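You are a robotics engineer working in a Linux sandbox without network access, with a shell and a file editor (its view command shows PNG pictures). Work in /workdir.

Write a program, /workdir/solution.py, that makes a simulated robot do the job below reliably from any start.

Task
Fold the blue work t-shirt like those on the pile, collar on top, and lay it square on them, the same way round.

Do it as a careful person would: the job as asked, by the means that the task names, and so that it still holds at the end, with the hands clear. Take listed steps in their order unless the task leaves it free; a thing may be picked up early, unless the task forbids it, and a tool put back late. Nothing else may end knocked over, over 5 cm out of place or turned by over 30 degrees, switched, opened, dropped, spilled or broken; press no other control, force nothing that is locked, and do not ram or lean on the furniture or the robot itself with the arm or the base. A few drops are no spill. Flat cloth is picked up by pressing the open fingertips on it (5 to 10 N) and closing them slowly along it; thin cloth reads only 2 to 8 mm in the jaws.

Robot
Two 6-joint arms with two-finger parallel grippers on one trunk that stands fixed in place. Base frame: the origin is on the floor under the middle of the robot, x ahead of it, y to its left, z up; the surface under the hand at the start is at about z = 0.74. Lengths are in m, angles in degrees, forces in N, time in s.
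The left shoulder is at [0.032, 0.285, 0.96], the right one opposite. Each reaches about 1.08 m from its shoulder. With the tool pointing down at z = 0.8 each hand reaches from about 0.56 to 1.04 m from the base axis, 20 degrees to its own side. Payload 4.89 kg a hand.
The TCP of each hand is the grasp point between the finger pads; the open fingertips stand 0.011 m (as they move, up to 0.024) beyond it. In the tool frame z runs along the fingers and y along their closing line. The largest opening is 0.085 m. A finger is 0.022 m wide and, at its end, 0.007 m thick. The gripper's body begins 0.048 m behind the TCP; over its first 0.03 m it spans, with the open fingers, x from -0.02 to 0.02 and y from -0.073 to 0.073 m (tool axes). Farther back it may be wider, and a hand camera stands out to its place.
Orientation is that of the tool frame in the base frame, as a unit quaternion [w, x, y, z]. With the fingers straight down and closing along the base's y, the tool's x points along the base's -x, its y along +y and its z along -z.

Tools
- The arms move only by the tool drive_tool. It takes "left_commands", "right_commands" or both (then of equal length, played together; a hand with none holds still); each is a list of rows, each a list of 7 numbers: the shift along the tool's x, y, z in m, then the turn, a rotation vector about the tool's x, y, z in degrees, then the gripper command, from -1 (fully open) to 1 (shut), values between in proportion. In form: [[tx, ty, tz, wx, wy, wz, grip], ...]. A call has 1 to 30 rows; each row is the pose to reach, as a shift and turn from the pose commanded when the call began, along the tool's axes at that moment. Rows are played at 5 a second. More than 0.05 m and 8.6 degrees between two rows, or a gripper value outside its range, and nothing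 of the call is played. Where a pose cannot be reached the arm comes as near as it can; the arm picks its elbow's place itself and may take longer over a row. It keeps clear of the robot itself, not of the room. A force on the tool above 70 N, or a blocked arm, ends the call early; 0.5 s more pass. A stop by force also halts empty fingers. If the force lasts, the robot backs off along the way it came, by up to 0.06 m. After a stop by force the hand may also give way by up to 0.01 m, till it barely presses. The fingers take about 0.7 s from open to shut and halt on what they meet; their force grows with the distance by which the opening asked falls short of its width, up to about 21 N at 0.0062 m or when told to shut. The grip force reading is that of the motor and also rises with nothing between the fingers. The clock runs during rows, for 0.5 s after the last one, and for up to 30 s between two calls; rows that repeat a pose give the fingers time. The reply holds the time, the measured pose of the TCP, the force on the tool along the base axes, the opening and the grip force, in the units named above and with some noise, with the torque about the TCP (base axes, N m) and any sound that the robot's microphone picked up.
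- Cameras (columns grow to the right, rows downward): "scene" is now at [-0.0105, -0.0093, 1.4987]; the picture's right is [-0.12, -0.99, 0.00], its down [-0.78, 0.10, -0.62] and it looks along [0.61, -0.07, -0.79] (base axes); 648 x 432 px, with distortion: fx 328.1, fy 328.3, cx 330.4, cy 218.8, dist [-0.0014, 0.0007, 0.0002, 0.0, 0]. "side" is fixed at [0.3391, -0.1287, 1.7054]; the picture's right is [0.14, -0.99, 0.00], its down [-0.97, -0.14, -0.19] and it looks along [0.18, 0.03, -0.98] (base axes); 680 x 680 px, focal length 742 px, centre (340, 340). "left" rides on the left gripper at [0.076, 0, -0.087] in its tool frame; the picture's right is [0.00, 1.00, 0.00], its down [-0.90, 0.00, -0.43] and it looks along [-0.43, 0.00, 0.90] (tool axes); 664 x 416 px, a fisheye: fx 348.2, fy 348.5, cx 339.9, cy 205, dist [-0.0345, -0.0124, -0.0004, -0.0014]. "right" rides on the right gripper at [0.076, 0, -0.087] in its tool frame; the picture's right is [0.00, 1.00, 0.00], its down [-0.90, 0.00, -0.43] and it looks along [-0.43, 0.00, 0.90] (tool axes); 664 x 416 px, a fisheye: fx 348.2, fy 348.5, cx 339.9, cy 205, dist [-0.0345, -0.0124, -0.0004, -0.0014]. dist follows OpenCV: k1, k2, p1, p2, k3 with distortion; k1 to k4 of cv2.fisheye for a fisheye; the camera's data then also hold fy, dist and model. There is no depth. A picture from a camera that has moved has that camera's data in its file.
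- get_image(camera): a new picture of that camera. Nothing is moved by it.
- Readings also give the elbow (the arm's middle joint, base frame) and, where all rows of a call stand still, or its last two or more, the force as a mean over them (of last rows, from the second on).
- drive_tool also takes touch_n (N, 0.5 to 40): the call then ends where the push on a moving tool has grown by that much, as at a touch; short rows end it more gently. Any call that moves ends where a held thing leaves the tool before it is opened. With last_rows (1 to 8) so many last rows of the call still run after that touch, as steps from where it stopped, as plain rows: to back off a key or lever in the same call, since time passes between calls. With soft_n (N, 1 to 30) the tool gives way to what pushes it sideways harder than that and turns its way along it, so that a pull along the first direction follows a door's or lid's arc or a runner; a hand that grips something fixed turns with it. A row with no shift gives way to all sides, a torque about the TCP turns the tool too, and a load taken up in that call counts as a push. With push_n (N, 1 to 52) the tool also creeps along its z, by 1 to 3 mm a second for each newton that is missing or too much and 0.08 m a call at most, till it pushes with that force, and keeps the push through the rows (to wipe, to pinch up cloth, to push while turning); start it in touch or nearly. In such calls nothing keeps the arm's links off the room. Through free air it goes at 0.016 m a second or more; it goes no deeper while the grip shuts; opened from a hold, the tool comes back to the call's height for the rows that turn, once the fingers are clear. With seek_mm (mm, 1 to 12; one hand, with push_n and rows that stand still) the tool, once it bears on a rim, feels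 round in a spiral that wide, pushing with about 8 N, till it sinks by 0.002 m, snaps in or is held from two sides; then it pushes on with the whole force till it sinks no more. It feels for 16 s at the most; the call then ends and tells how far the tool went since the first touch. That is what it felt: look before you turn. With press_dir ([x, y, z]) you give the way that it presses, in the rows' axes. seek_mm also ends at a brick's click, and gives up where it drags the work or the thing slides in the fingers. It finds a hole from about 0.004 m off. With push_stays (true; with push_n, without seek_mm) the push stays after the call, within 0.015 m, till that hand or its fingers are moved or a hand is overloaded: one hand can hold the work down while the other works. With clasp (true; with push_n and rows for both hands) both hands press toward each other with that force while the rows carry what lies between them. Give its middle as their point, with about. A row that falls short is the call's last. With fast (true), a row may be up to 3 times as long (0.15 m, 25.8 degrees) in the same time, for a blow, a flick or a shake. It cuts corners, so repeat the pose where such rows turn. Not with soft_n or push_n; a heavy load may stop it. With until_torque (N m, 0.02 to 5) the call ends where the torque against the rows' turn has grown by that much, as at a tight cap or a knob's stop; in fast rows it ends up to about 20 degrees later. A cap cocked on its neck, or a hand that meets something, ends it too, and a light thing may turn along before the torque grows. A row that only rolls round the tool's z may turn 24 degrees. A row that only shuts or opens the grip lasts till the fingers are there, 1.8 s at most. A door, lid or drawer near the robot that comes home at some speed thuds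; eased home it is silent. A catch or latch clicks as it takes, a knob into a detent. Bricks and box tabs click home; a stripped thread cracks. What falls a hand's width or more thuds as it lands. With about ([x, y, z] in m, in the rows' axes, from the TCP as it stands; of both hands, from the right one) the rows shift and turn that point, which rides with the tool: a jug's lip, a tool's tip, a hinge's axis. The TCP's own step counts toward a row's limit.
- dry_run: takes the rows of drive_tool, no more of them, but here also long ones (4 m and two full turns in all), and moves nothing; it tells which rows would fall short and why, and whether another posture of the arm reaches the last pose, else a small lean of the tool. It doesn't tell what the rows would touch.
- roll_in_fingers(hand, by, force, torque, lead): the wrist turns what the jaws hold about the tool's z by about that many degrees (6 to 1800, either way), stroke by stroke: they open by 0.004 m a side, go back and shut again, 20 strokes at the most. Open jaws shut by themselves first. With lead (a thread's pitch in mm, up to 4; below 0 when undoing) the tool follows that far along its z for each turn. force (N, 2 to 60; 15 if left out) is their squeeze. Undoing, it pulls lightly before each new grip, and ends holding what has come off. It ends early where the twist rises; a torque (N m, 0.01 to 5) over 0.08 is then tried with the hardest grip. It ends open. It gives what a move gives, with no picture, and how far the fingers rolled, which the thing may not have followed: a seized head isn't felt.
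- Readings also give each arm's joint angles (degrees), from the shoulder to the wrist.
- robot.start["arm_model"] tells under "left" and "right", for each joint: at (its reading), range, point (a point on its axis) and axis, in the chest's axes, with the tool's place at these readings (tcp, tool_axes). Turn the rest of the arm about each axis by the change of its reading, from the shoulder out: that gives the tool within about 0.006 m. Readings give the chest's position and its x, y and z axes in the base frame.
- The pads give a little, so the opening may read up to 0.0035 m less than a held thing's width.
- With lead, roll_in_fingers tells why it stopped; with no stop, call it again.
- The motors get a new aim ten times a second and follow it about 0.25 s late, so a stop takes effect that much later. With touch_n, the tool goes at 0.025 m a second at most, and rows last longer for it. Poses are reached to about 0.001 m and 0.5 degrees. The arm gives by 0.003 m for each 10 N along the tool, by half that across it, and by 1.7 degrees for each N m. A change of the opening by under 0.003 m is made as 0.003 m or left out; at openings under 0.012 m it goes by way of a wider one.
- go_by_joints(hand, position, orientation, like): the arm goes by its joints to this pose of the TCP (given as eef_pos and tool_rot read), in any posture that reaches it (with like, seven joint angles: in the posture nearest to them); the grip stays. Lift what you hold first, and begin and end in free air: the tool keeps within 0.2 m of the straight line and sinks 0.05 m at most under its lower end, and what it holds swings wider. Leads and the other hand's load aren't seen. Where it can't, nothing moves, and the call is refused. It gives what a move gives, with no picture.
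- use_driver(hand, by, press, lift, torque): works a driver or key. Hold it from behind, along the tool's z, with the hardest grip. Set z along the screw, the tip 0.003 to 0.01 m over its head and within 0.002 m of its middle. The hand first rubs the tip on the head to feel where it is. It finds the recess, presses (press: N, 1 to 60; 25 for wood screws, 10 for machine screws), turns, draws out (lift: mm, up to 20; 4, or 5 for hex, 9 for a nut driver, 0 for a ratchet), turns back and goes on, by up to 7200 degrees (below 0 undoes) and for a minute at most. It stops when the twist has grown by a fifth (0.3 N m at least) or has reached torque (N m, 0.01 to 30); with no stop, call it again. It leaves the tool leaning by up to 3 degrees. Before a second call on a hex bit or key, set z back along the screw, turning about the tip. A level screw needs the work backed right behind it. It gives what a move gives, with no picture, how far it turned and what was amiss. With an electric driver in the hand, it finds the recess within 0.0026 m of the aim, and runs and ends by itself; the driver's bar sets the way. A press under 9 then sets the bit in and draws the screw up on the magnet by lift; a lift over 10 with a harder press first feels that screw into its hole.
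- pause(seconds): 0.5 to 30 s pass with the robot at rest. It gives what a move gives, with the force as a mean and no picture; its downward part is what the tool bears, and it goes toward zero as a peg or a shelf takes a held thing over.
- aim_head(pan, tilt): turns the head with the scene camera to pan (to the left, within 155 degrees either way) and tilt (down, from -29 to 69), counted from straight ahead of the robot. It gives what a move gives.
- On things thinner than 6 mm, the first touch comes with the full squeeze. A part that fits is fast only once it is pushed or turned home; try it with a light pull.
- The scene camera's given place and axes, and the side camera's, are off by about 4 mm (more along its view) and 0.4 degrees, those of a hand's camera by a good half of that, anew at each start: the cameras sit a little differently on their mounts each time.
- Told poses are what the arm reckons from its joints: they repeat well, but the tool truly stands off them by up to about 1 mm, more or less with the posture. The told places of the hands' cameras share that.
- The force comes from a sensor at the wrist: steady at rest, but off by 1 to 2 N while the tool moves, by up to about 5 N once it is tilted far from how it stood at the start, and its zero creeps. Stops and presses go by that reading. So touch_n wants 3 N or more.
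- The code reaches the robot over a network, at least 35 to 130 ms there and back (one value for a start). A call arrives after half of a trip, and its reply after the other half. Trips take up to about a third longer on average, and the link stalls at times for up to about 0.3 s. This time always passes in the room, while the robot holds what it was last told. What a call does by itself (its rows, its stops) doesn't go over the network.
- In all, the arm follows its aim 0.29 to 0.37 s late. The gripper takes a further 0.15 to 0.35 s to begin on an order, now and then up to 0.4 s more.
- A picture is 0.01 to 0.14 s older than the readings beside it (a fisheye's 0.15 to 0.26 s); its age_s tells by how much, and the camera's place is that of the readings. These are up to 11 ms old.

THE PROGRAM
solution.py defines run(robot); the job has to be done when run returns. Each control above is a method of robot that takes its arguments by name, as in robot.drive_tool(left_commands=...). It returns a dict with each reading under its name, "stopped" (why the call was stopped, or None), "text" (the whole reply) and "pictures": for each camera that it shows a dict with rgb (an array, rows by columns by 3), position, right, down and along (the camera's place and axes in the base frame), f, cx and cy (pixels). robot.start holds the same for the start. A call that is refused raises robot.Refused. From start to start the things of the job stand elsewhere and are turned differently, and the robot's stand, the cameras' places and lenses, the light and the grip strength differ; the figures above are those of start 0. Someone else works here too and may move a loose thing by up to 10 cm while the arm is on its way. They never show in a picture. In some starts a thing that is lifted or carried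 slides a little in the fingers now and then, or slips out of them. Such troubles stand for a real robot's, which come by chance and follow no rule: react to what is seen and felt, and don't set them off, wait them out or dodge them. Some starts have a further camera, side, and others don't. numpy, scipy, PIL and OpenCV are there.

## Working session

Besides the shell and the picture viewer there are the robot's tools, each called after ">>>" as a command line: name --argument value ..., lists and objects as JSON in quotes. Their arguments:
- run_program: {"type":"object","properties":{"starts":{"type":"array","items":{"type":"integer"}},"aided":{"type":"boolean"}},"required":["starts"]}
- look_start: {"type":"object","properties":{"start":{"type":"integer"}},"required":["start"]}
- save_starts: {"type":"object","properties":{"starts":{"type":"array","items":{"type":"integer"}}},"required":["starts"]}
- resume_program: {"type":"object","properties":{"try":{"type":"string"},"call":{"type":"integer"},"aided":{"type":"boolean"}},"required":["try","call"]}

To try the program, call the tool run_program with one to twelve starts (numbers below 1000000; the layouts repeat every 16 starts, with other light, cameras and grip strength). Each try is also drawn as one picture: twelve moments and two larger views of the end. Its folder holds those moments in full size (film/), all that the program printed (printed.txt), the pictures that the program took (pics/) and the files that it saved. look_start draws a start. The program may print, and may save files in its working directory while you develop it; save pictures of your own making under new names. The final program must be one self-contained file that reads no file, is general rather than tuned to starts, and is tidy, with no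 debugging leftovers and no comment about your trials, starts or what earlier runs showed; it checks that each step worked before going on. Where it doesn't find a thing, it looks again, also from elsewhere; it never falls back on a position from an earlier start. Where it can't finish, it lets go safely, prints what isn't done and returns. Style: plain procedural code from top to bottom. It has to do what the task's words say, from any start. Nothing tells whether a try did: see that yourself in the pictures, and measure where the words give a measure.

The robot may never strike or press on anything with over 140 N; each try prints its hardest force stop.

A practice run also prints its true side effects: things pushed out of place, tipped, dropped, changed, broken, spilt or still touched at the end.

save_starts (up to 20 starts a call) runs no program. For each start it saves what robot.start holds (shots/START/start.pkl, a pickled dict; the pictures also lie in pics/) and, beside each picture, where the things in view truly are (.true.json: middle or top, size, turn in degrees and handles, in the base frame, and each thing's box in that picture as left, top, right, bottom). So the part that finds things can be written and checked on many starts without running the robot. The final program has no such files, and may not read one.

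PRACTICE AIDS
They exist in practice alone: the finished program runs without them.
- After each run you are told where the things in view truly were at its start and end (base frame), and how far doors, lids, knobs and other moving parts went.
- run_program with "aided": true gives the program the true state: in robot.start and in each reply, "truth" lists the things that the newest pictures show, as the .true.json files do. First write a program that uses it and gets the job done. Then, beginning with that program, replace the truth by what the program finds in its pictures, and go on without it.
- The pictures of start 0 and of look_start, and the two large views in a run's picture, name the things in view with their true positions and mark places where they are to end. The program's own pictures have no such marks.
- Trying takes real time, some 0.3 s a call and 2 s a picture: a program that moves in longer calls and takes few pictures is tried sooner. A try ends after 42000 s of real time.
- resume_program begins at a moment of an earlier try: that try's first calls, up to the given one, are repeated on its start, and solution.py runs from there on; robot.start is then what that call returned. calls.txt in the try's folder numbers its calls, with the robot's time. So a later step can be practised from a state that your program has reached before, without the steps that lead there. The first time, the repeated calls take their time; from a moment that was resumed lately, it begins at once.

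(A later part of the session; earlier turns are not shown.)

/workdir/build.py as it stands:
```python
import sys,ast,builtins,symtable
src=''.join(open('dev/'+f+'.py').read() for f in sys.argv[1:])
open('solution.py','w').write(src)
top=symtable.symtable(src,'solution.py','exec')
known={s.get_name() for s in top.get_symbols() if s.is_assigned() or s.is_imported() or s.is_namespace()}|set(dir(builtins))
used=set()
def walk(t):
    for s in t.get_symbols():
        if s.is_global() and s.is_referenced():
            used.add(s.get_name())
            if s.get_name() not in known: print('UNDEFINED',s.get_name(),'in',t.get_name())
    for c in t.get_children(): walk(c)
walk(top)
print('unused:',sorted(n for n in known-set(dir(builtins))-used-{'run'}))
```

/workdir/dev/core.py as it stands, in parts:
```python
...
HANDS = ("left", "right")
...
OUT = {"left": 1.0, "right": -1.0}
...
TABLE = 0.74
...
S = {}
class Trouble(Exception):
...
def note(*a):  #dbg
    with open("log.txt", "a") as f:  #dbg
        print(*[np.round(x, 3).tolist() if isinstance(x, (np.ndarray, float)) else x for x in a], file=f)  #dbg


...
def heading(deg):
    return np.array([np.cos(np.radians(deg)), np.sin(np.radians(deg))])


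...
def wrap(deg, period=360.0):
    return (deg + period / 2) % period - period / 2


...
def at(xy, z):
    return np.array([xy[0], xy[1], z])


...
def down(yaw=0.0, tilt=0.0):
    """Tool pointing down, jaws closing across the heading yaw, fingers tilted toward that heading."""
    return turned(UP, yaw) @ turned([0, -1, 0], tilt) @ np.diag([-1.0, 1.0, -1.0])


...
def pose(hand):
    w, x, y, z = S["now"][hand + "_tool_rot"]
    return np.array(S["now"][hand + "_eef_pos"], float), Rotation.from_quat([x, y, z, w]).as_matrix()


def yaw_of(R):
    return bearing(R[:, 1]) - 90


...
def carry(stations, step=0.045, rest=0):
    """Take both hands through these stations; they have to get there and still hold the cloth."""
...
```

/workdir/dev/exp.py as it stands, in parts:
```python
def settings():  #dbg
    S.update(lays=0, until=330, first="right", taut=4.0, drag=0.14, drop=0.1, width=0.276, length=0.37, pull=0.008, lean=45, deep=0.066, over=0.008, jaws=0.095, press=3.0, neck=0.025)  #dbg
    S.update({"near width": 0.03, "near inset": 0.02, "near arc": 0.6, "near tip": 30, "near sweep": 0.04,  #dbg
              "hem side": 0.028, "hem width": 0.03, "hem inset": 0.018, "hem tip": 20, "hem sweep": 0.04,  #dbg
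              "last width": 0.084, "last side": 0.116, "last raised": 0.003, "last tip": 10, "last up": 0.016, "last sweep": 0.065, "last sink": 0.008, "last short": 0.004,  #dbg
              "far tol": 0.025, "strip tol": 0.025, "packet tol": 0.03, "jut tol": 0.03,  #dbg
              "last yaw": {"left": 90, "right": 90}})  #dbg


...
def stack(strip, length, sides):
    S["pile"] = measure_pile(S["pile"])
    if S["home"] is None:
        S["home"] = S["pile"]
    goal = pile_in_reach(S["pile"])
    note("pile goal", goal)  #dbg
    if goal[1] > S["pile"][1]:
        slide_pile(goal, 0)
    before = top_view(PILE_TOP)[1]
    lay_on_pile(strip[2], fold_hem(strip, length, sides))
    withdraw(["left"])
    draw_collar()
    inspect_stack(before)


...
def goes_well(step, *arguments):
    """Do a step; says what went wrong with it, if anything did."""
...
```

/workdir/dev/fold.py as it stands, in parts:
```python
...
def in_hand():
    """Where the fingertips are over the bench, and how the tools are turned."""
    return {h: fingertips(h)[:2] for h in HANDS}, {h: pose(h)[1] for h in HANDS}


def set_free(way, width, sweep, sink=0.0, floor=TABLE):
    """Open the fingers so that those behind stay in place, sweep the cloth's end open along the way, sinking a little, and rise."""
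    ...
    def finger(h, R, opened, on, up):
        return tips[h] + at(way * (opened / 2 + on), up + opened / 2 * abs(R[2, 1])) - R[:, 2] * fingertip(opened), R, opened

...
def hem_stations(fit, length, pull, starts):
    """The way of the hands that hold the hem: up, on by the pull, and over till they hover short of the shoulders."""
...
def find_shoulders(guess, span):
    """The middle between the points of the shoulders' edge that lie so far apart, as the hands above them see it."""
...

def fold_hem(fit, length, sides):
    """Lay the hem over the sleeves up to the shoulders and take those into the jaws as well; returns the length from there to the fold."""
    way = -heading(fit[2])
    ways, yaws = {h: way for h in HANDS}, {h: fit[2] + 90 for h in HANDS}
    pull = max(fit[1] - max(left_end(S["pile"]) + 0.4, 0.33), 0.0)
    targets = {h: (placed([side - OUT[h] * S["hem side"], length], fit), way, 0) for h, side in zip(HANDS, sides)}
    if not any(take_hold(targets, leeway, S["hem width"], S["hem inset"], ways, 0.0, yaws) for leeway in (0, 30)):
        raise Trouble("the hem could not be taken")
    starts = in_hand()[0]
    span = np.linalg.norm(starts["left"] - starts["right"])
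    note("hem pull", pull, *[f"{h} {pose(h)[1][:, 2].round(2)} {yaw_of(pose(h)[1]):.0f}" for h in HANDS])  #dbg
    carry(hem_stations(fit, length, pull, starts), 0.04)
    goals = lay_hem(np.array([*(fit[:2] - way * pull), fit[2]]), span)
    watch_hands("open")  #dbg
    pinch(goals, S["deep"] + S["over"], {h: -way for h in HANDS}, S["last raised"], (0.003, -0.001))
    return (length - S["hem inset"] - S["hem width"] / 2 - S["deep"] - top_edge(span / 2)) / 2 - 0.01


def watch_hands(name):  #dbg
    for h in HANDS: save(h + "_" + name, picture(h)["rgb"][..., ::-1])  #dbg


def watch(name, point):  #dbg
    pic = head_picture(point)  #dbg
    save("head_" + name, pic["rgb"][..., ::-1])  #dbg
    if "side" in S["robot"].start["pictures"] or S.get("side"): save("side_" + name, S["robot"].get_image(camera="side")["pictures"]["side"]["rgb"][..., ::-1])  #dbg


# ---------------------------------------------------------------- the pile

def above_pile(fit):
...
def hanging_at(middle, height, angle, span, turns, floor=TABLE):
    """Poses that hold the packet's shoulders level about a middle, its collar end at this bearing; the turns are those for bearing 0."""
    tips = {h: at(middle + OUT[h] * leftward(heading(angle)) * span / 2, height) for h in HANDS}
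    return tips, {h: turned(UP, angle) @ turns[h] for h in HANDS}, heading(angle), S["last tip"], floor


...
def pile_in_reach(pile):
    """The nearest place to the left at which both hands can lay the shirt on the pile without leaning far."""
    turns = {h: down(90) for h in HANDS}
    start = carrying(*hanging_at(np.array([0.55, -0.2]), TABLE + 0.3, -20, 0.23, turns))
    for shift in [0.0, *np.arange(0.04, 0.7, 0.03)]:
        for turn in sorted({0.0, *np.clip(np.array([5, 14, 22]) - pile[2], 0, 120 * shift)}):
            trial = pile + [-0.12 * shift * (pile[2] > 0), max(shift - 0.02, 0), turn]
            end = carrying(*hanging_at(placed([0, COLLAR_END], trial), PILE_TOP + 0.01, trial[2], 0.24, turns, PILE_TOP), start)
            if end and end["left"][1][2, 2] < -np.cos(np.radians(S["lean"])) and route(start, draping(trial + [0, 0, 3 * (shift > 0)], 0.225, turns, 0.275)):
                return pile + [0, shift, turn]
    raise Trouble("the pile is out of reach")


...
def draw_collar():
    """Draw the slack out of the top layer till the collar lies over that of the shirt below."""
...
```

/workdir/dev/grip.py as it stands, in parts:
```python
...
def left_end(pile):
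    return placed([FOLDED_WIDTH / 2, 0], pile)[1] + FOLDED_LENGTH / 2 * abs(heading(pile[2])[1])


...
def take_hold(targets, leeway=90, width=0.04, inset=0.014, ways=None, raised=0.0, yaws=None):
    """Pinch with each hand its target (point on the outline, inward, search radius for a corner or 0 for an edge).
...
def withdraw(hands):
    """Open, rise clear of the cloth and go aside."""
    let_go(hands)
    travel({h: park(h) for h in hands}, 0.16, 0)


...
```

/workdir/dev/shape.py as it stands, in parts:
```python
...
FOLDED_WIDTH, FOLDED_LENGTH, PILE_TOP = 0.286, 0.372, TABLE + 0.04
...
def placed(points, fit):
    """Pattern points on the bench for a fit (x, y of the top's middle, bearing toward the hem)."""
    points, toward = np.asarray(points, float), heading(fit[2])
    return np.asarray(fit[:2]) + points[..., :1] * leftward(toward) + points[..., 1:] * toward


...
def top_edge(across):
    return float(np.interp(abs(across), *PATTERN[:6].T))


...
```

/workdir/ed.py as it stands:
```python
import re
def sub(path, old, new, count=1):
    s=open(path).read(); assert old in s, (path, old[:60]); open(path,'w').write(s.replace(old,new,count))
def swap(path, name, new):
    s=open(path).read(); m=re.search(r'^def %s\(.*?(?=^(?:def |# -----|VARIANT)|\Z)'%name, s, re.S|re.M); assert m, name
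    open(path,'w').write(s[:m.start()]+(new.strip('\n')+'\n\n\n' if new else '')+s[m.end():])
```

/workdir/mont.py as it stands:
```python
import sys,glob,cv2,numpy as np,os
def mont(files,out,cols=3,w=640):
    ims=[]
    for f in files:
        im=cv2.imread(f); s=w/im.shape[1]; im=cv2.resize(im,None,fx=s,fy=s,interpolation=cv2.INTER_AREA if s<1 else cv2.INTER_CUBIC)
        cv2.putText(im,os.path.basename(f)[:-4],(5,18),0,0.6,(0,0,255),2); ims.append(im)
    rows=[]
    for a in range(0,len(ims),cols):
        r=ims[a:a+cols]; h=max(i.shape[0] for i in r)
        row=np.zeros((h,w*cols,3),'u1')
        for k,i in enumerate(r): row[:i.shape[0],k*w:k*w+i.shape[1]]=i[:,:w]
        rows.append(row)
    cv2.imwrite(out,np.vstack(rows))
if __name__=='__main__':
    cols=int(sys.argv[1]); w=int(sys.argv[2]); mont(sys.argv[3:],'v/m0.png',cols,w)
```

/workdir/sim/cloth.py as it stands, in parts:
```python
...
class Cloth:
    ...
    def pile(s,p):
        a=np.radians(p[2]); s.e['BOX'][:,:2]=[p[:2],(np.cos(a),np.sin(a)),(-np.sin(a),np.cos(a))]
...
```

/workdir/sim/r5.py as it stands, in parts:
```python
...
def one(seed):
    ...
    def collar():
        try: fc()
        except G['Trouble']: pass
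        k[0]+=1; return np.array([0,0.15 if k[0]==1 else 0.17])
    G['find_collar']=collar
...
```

View /workdir/v/m0.png

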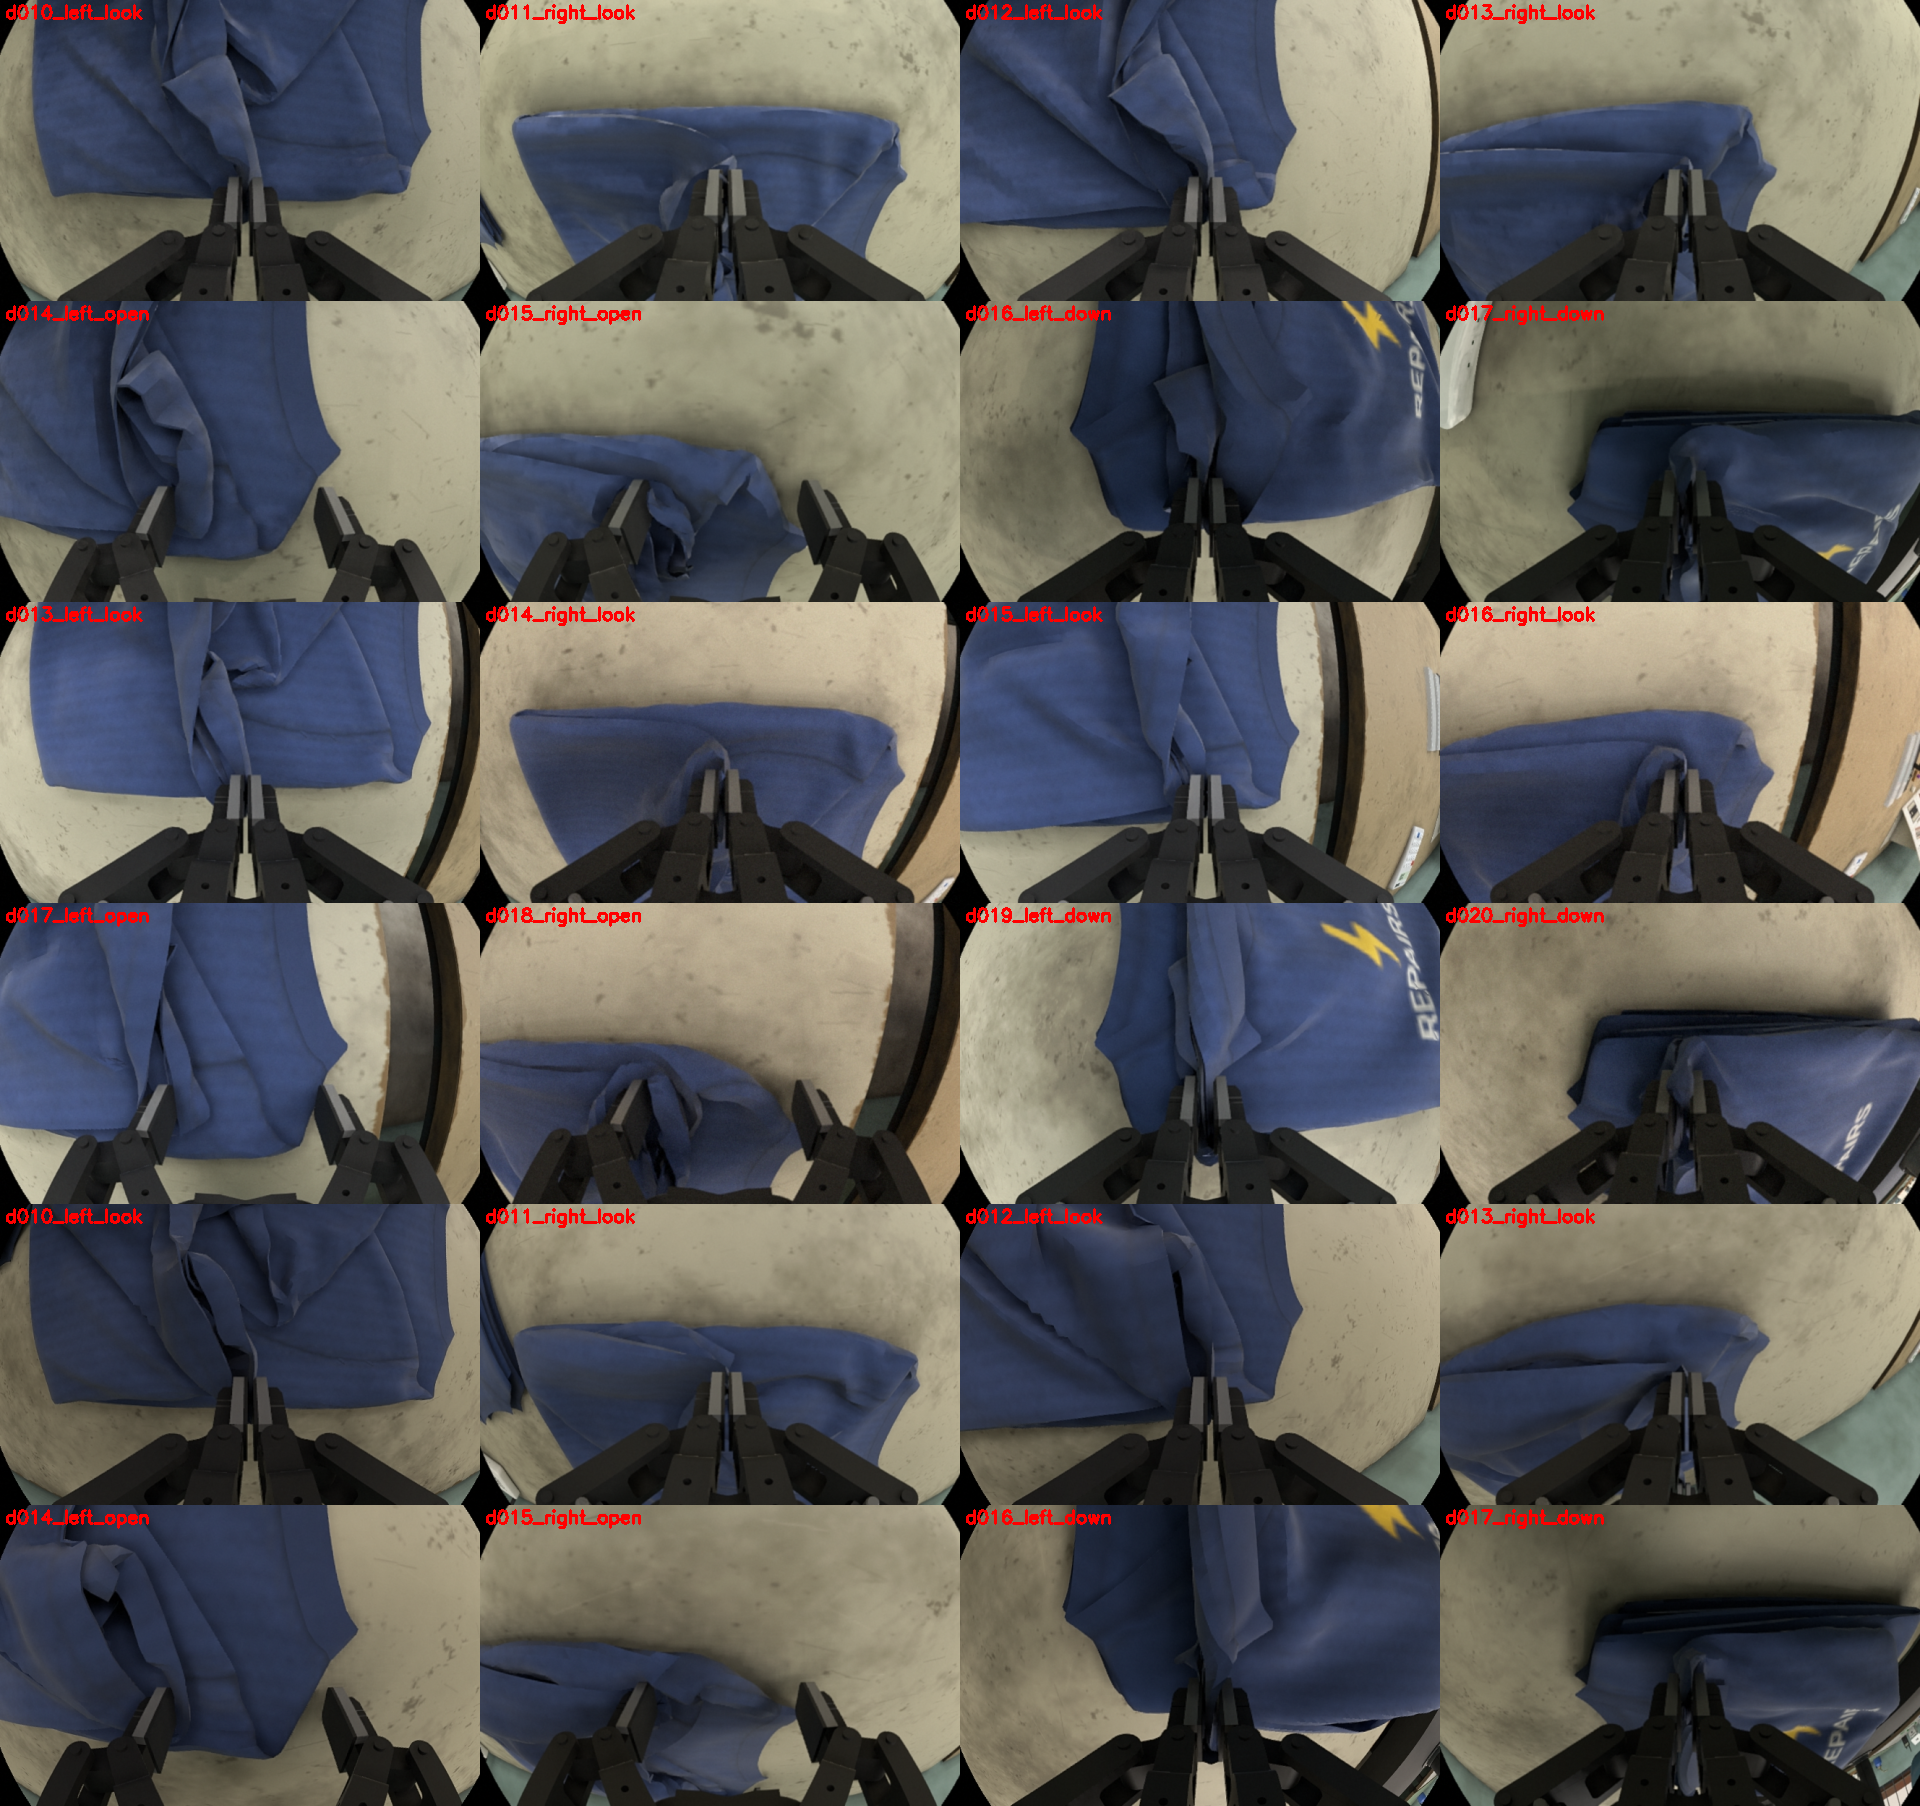

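```bash
cd /workdir && export OMP_NUM_THREADS=1 OPENBLAS_NUM_THREADS=1 && cp -r dev old/dev024 && cat > /tmp/e.py <<'EOF'
from ed import sub, swap
swap('dev/fold.py','lay_hem','')
swap('dev/fold.py','fold_hem','''
def fold_hem(fit, length, sides):
    """Lay the hem over the sleeves, so far short of the shoulders that the shirt gets as long as those on the pile; returns its fit."""
    way = -heading(fit[2])
    ways, yaws = {h: way for h in HANDS}, {h: fit[2] + 90 for h in HANDS}
    pull = max(fit[1] - max(left_end(S["pile"]) + 0.45, 0.45), 0.0)
    targets = {h: (placed([side - OUT[h] * S["hem side"], length], fit), way, 0) for h, side in zip(HANDS, sides)}
    if not any(take_hold(targets, leeway, S["hem width"], S["hem inset"], ways, 0.0, yaws) for leeway in (0, 30)):
        raise Trouble("the hem could not be taken")
    starts = in_hand()[0]
    span, held = np.linalg.norm(starts["left"] - starts["right"]), S["hem inset"] + S["hem width"] / 2
    note("hem pull", pull, *[f"{h} {pose(h)[1][:, 2].round(2)} {yaw_of(pose(h)[1]):.0f}" for h in HANDS])  #dbg
    carry(hem_stations(fit, length, pull, starts), 0.04)
    top = find_shoulders(np.array([*(fit[:2] - way * pull), fit[2]]), span) + way * top_edge(span / 2)
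    fit = np.array([*top, fit[2]])
    carry([({h: at(placed([OUT[h] * (span + S["pull"]) / 2, S["short"] + held + back], fit), TABLE + up) for h in HANDS},
            {h: down(yaws[h]) for h in HANDS}, way, S["hem tip"]) for back, up in ((0.015, 0.05), (0.0, 0.022))], 0.025)
    set_free(way, 0.03, held + 0.015, 0.004)
    watch_hands("hem")  #dbg
    return fit


def take_fold(fit):
    """Pinch the fold of the packet near both its ends."""
    way = -heading(fit[2])
    targets = {h: (placed([OUT[h] * (S["width"] / 2 - S["fold side"]), FOLDED_LENGTH], fit), way, 0) for h in HANDS}
    if not take_hold(targets, 0, S["fold width"], S["fold inset"], {h: way for h in HANDS}, 0.002, {h: fit[2] + 90 for h in HANDS}):
        raise Trouble("the fold could not be taken")
    watch_hands("fold")  #dbg
''')
swap('dev/fold.py','draping','''
def draping(pile, span, turns):
    """Stations that let the hanging packet down over the far edge of the pile and trail it to the near one."""
    path = [(0.2, 0.4), (0.2, 0.33), (0.14, 0.27), (0.0, 0.16), (-0.1, 0.07), (S["jaws"], S["last up"])]
    return [hanging_at(placed([0, along], pile), PILE_TOP + up, pile[2], span + S["pull"], turns, PILE_TOP) for along, up in path]
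''')
swap('dev/fold.py','lay_on_pile','''
def lay_on_pile(angle):
    """Lift the packet by its fold, which lies at this bearing from its collar, and let it down on the pile with its other face up."""
    way, hang = -heading(angle), 0.34
    starts, turns = in_hand()
    start, span = (starts["left"] + starts["right"]) / 2, np.linalg.norm(starts["left"] - starts["right"])
    turns = {h: down(90) for h in HANDS}
    ways = draping(S["pile"], span, turns)
    goal, turn = np.mean(list(ways[0][0].values()), 0)[:2], wrap(S["pile"][2] - angle)
    note("last grip", start, span, hang)  #dbg
    rise = [hanging_at(start + way * d * hang, TABLE + up, angle, span + S["pull"], turns) for d, up in ((0.0, 0.03), (0.25, 0.65 * hang), (0.5, hang + 0.1))]
    start = start + way * 0.5 * hang
    carry(rise, 0.04, 2)
    watch("lifted", at(start, 0.95))  #dbg
    carry([hanging_at(start + (goal - start) * s, TABLE + hang + 0.1, angle + turn * s, span + S["pull"], turns) for s in np.arange(1, 7) / 7] + ways[:1], 0.04, 3)
    watch("over", at(goal, 0.95))  #dbg
    S["stacked"] = True
    carry(ways[1:4], 0.025)
    watch("half", at(S["pile"], 0.8))  #dbg
    carry(ways[4:], 0.025)
    watch_hands("down")  #dbg
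    set_free(-heading(S["pile"][2]), 0.035, S["last sweep"], S["last sink"], PILE_TOP)
''')
sub('dev/fold.py','draping(trial + [0, 0, 3 * (shift > 0)], 0.225, turns, 0.275)','draping(trial + [0, 0, 3 * (shift > 0)], 0.225, turns)')
sub('dev/fold.py','up + opened / 2 * abs(R[2, 1]))','up + opened / 2 * abs(R[2, 1]) + 0.011 * abs(R[2, 0]))')
sub('dev/exp.py','''    lay_on_pile(strip[2], fold_hem(strip, length, sides))
    withdraw(["left"])
    draw_collar()
''','''    take_fold(fold_hem(strip, length, sides))
    lay_on_pile(strip[2])
    withdraw(["left"])
    goes_well(find_collar)
''')
sub('dev/exp.py','jaws=0.095','jaws=-0.15, short=0.07')
sub('dev/exp.py','"hem width": 0.03, "hem inset": 0.018','"fold side": 0.028, "fold width": 0.05, "fold inset": 0.012, "hem width": 0.042, "hem inset": 0.021')
sub('dev/exp.py','"last tip": 10, "last up": 0.016, "last sweep": 0.065, "last sink": 0.008','"last tip": 10, "last up": 0.022, "last sweep": 0.045, "last sink": 0.0')
sub('sim/r5.py',"k[0]+=1; return","k[0]+=1; return")
EOF
PYTHONPATH=. python3 /tmp/e.py && python3 build.py core shape survey grip spread fold exp res && (cd sim && timeout 560 python3 r5.py 5 | cut -c1-900); sed -n '/hem pull/,$p' /tmp/s5/log.txt | grep "^t=\|^target" | cut -c1-150
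```

```text
unused: ['TIME_LIMIT', 'draw_collar']
5 t=87 real=25 far -6.6 near +4.8 left +1.5 right +5.6 neck +1.8 fill 0.79 front 0.98 top 6.7 home [0. 0. 0.] [] ['sweep 0.04 left [-0.5  -0.   -0.87] [-0.5  -0.   -0.87] right [-0.5  -0.   -0.87] [-0.5  -0.   -0.87]', 'strip [0.612, 0.463, -89.508] length 0.673 width 0.275', 'pile goal [0.535, -0.478, -4.916]', 'hem pull 0.013 left [ 0.  0. -1.] 0 right [ 0.17  0.   -0.98] 0', 'sweep 0.057 left [ 0.   -0.34 -0.94] [ 0.   -0.34 -0.94] right [ 0. -0. -1.] [ 0.17  0.17 -0.97]', 'sweep 0.045 left [-0.17  0.01 -0.98] [-0.17  0.01 -0.98] right [-0.17  0.01 -0.98] [-0.17  0.01 -0.98]']
t=42.8 n=20 real=2 | l [0.727 0.289 0.847] F[-0.4, -0.0, -0.1] w=0.004 | r [0.496 0.289 0.847] F[0.4, -0.0, -0.1] w=0.004
t=45.0 n=5 real=1 | l [0.723 0.367 0.785] F[-0.5, -0.1, 0.1] w=0.004 | r [0.496 0.357 0.786] F[0.5, 0.0, 0.2] w=0.004
t=48.4 n=12 real=1 | l [0.723 0.439 0.839] F[0.0, 0.0, 0.0] w=0.03 | r [0.492 0.425 0.839] F[0.0, 0.0, 0.0] w=0.03
t=50.9 n=7 real=0 | l [0.729 0.099 0.883] F[0.0, 0.0, 0.0] w=0.05 | r [0.502 0.097 0.881] F[0.0, 0.0, 0.0] w=0.05
target left [0.722, 0.099] [-0.009, 1.0] 0 -> [0.722, 0.116] [-0.009, 1.0]
target right [0.502, 0.097] [-0.009, 1.0] 0 -> [0.502, 0.114] [-0.009, 1.0]
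t=53.0 n=5 real=0 | l [0.729 0.128 0.764] F[0.0, 0.0, 0.0] w=0.05 | r [0.502 0.126 0.762] F[0.0, 0.0, 0.0] w=0.05
t=55.2 n=5 real=1 | l [0.73  0.153 0.769] F[0.0, -0.6, 0.3] w=0.004 | r [0.501 0.151 0.766] F[-0.1, -0.8, 0.5] w=0.004
t=59.6 n=16 real=2 | l [0.724 0.318 1.204] F[-1.1, -0.2, -0.1] w=0.004 | r [0.492 0.312 1.203] F[1.1, 0.2, -0.8] w=0.004
t=66.3 n=30 real=2 | l [ 0.729 -0.365  1.189] F[0.2, -2.7, -0.4] w=0.004 | r [ 0.729 -0.61   1.204] F[-0.2, 2.7, -0.6] w=0.004
t=67.4 n=2 real=0 | l [ 0.729 -0.365  1.189] F[0.2, -2.8, -0.4] w=0.004 | r [ 0.729 -0.61   1.204] F[-0.2, 2.8, -0.6] w=0.004
t=71.1 n=15 real=1 | l [ 0.55  -0.357  0.963] F[-0.1, -1.0, -0.3] w=0.004 | r [ 0.53  -0.592  0.964] F[0.1, 1.0, -0.1] w=0.004
t=73.6 n=9 real=1 | l [ 0.4   -0.352  0.826] F[0.3, -0.5, 1.7] w=0.004 | r [ 0.38  -0.58   0.826] F[0.3, 0.4, 0.3] w=0.004
t=77.1 n=10 real=1 | l [ 0.337 -0.347  0.878] F[0.0, 0.0, 0.0] w=0.035 | r [ 0.318 -0.574  0.878] F[0.0, 0.0, 0.0] w=0.035
t=80.6 n=14 real=1 | l [0.42 0.62 1.05] F[0.0, 0.0, 0.0] w=0.045 | r [ 0.318 -0.574  0.878] F[0.0, 0.0, 0.0] w=0.035
t=83.3 n=10 real=0 | l [0.42 0.62 1.05] F[0.0, 0.0, 0.0] w=0.045 | r [ 0.635 -0.487  0.94 ] F[0.0, 0.0, 0.0] w=0.085
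t=85.6 n=7 real=0 | l [0.42 0.62 1.05] F[0.0, 0.0, 0.0] w=0.045 | r [ 0.366 -0.464  1.14 ] F[0.0, 0.0, 0.0] w=0.085
t=87.2 n=3 real=0 | l [0.42 0.62 1.05] F[0.0, 0.0, 0.0] w=0.045 | r [ 0.42 -0.4   1.05] F[0.0, 0.0, 0.0] w=0.045
```

>>> resume_program --try "021_start5" --call 102 --aided true

```text
start 5: the program ran to its end; ended at 227 s after 51 calls; force stops 0; side effects: none; picture: runs/025_start5/film.png
truly, at the start (base frame, m): blue work t-shirt middle [0.486, 0.077, 0.781], its own corners (two of the hem, then the upper outer ends) [[0.345, 0.098, 0.742], [0.483, 0.095, 0.741], [0.414, -0.013, 0.743], [0.405, 0.144, 0.741]], the middle of its top edge [0.626, 0.091, 0.749], 13% lying open; folded blue work t-shirt middle [0.538, -0.479, 0.769], turned -95.0 degrees; folded blue work t-shirt middle [0.554, -0.482, 0.749], turned -98.0 degrees
truly, at the end (base frame, m): blue work t-shirt middle [0.529, -0.479, 0.791], its own corners (two of the hem, then the upper outer ends) [[0.657, -0.369, 0.781], [0.627, -0.587, 0.787], [0.633, -0.515, 0.799], [0.653, -0.472, 0.788]], the middle of its top edge [0.725, -0.523, 0.778], 33% lying open; folded blue work t-shirt middle [0.538, -0.479, 0.769], turned -95.0 degrees; folded blue work t-shirt middle [0.554, -0.482, 0.749], turned -98.0 degrees
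Trouble: the shirt does not lie square on the pile
```

```bash
cd /workdir; R=runs/025_start5; sed -n '/^target/,$p' $R/log.txt | grep -v "pic \|truth left" | cut -c1-200; python3 mont.py 4 480 $(ls $R/d0*.png | tail -n +5)
```

```text
target left [0.741, -0.225] [0.005, 1.0] 0 -> [0.741, -0.222] [0.005, 1.0]
target right [0.517, -0.224] [0.005, 1.0] 0 -> [0.517, -0.23] [0.005, 1.0]
t=170.0 n=5 real=8 | l [ 0.738 -0.201  0.767] F[-1.0, 0.3, 6.6] w=0.0423 | r [ 0.51  -0.208  0.767] F[1.6, -0.5, 9.1] w=0.0428
t=173.1 n=5 real=40 | l [ 0.736 -0.182  0.769] F[-0.7, -1.0, 12.1] w=0.0069 | r [ 0.509 -0.188  0.769] F[1.8, -2.5, 11.9] w=0.006
hem pull 0.004 left [ 0.18 -0.   -0.98] -1 right [ 0.35 -0.01 -0.94] -0
t=178.3 n=21 real=63 | l [0.744 0.291 0.842] F[-0.6, -0.3, 0.6] w=0.0064 | r [0.512 0.282 0.842] F[1.0, 0.0, 0.7] w=0.006
   truth right [[0.69, 0.269, 0.837], [0.575, 0.273, 0.825], [0.697, 0.298, 0.767], [0.576, 0.323, 0.745]] [0.619, 0.44, 0.742] 0.3 0.844
shoulders [0.748, 0.438] [0.519, 0.434] guess [0.632, 0.431]
t=180.3 n=5 real=23 | l [0.749 0.349 0.785] F[-0.8, -0.5, 0.7] w=0.0064 | r [0.518 0.343 0.787] F[0.5, -0.5, 1.5] w=0.006
sweep 0.057 left [-0.   -0.34 -0.94] [-0.   -0.34 -0.94] right [-0. -0. -1.] [ 0.17  0.17 -0.97]
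t=183.4 n=12 real=32 | l [0.749 0.422 0.839] F[-0.2, 0.6, -0.2] w=0.0304 | r [0.514 0.411 0.839] F[1.2, -0.4, 0.1] w=0.0299
   truth right [[0.685, 0.4, 0.763], [0.584, 0.397, 0.753], [0.701, 0.317, 0.754], [0.577, 0.335, 0.745]] [0.619, 0.451, 0.742] 0.29 0.782
t=185.8 n=7 real=1 | l [0.748 0.081 0.883] F[-1.4, 0.8, -0.2] w=0.0504 | r [0.521 0.083 0.882] F[0.5, -0.3, -0.1] w=0.0499
   truth right [[0.685, 0.4, 0.763], [0.584, 0.397, 0.753], [0.701, 0.317, 0.754], [0.577, 0.335, 0.745]] [0.619, 0.451, 0.742] 0.29 0.782
target left [0.741, 0.082] [0.005, 1.0] 0 -> [0.741, 0.107] [0.005, 1.0]
target right [0.521, 0.083] [0.005, 1.0] 0 -> [0.521, 0.105] [0.005, 1.0]
t=187.7 n=5 real=14 | l [0.749 0.119 0.769] F[-2.7, 0.6, 8.6] w=0.0508 | r [0.522 0.119 0.767] F[-1.1, 1.9, 11.5] w=0.0515
t=190.0 n=5 real=41 | l [0.75  0.141 0.772] F[-1.9, -4.2, 14.7] w=0.0071 | r [0.524 0.14  0.771] F[2.4, -5.9, 23.0] w=0.008
   truth right [[0.687, 0.396, 0.762], [0.583, 0.393, 0.752], [0.702, 0.314, 0.754], [0.577, 0.332, 0.745]] [0.619, 0.449, 0.742] 0.27 0.778
last grip [0.633, 0.14] 0.218 0.34
t=194.3 n=16 real=57 | l [0.748 0.308 1.196] F[-0.8, 0.0, -0.6] w=0.0069 | r [0.52  0.305 1.19 ] F[2.3, -0.2, -0.1] w=0.0071
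   truth scene [[0.766, 0.339, 0.901], [0.572, 0.325, 0.889], [0.691, 0.316, 0.944], [0.611, 0.296, 0.915]] [0.621, 0.294, 0.819] 0.07 1.194
t=202.8 n=30 real=88 | l [ 0.734 -0.371  1.187] F[1.0, 1.1, -2.9] w=0.0064 | r [ 0.728 -0.613  1.205] F[0.2, 1.5, -1.0] w=0.0069
t=203.9 n=2 real=15 | l [ 0.736 -0.371  1.189] F[1.0, 0.5, -2.9] w=0.0064 | r [ 0.729 -0.613  1.205] F[0.3, 1.5, -0.1] w=0.0069
   truth scene [[0.744, -0.39, 0.898], [0.723, -0.587, 0.895], [0.749, -0.513, 0.925], [0.753, -0.478, 0.912]] [0.756, -0.518, 0.832] 0.07 1.204
t=209.8 n=15 real=60 | l [ 0.548 -0.365  0.963] F[0.9, -0.5, -0.2] w=0.006 | r [ 0.534 -0.596  0.965] F[0.4, 1.2, 0.1] w=0.0069
   truth scene [[0.698, -0.391, 0.781], [0.67, -0.591, 0.784], [0.689, -0.519, 0.783], [0.707, -0.474, 0.781]] [0.745, -0.53, 0.743] 0.21 0.964
t=213.7 n=9 real=46 | l [ 0.406 -0.356  0.827] F[0.5, -1.3, 1.4] w=0.006 | r [ 0.385 -0.581  0.826] F[1.5, 1.5, 0.8] w=0.0071
   truth right [[0.658, -0.369, 0.781], [0.626, -0.587, 0.788], [0.633, -0.516, 0.801], [0.653, -0.473, 0.79]] [0.725, -0.525, 0.777] 0.31 0.825
sweep 0.045 left [-0.17  0.02 -0.98] [-0.17  0.02 -0.98] right [-0.17  0.02 -0.98] [-0.17  0.02 -0.98]
t=216.6 n=10 real=32 | l [ 0.344 -0.35   0.878] F[-0.5, 0.9, 0.0] w=0.0352 | r [ 0.323 -0.574  0.878] F[-0.4, 0.3, 0.6] w=0.0352
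t=221.0 n=14 real=2 | l [0.418 0.62  1.051] F[0.1, 0.1, 0.2] w=0.0453 | r [ 0.323 -0.574  0.877] F[0.1, -0.5, 0.3] w=0.0352
t=223.7 n=10 real=1 | l [0.418 0.62  1.051] F[-0.4, -0.1, 0.7] w=0.0453 | r [ 0.641 -0.491  0.94 ] F[0.2, -0.7, -0.3] w=0.0851
   truth right [[0.657, -0.369, 0.781], [0.627, -0.587, 0.787], [0.633, -0.515, 0.799], [0.653, -0.472, 0.788]] [0.725, -0.523, 0.778] 0.33 0.823
collar [-0.016, 0.206] 0.5491369
t=225.9 n=7 real=1 | l [0.419 0.62  1.051] F[0.0, 0.3, 0.7] w=0.0453 | r [ 0.371 -0.465  1.139] F[0.4, -0.6, -0.5] w=0.0851
   truth right [[0.657, -0.369, 0.781], [0.627, -0.587, 0.787], [0.633, -0.515, 0.799], [0.653, -0.472, 0.788]] [0.725, -0.523, 0.778] 0.33 0.823
stack [-0.154, -0.194] [0.164, 0.174] print 997 1054 [-0.006, -0.044] [-0.002, -0.078]
TROUBLE the shirt does not lie square on the pile
t=227.3 n=3 real=1 | l [0.42 0.62 1.05] F[0.0, 0.1, 0.3] w=0.0453 | r [ 0.42  -0.4    1.051] F[0.6, -0.2, 0.0] w=0.0453
   truth scene [[0.657, -0.369, 0.781], [0.627, -0.587, 0.787], [0.633, -0.515, 0.799], [0.653, -0.472, 0.788]] [0.725, -0.523, 0.778] 0.33 0.823
```

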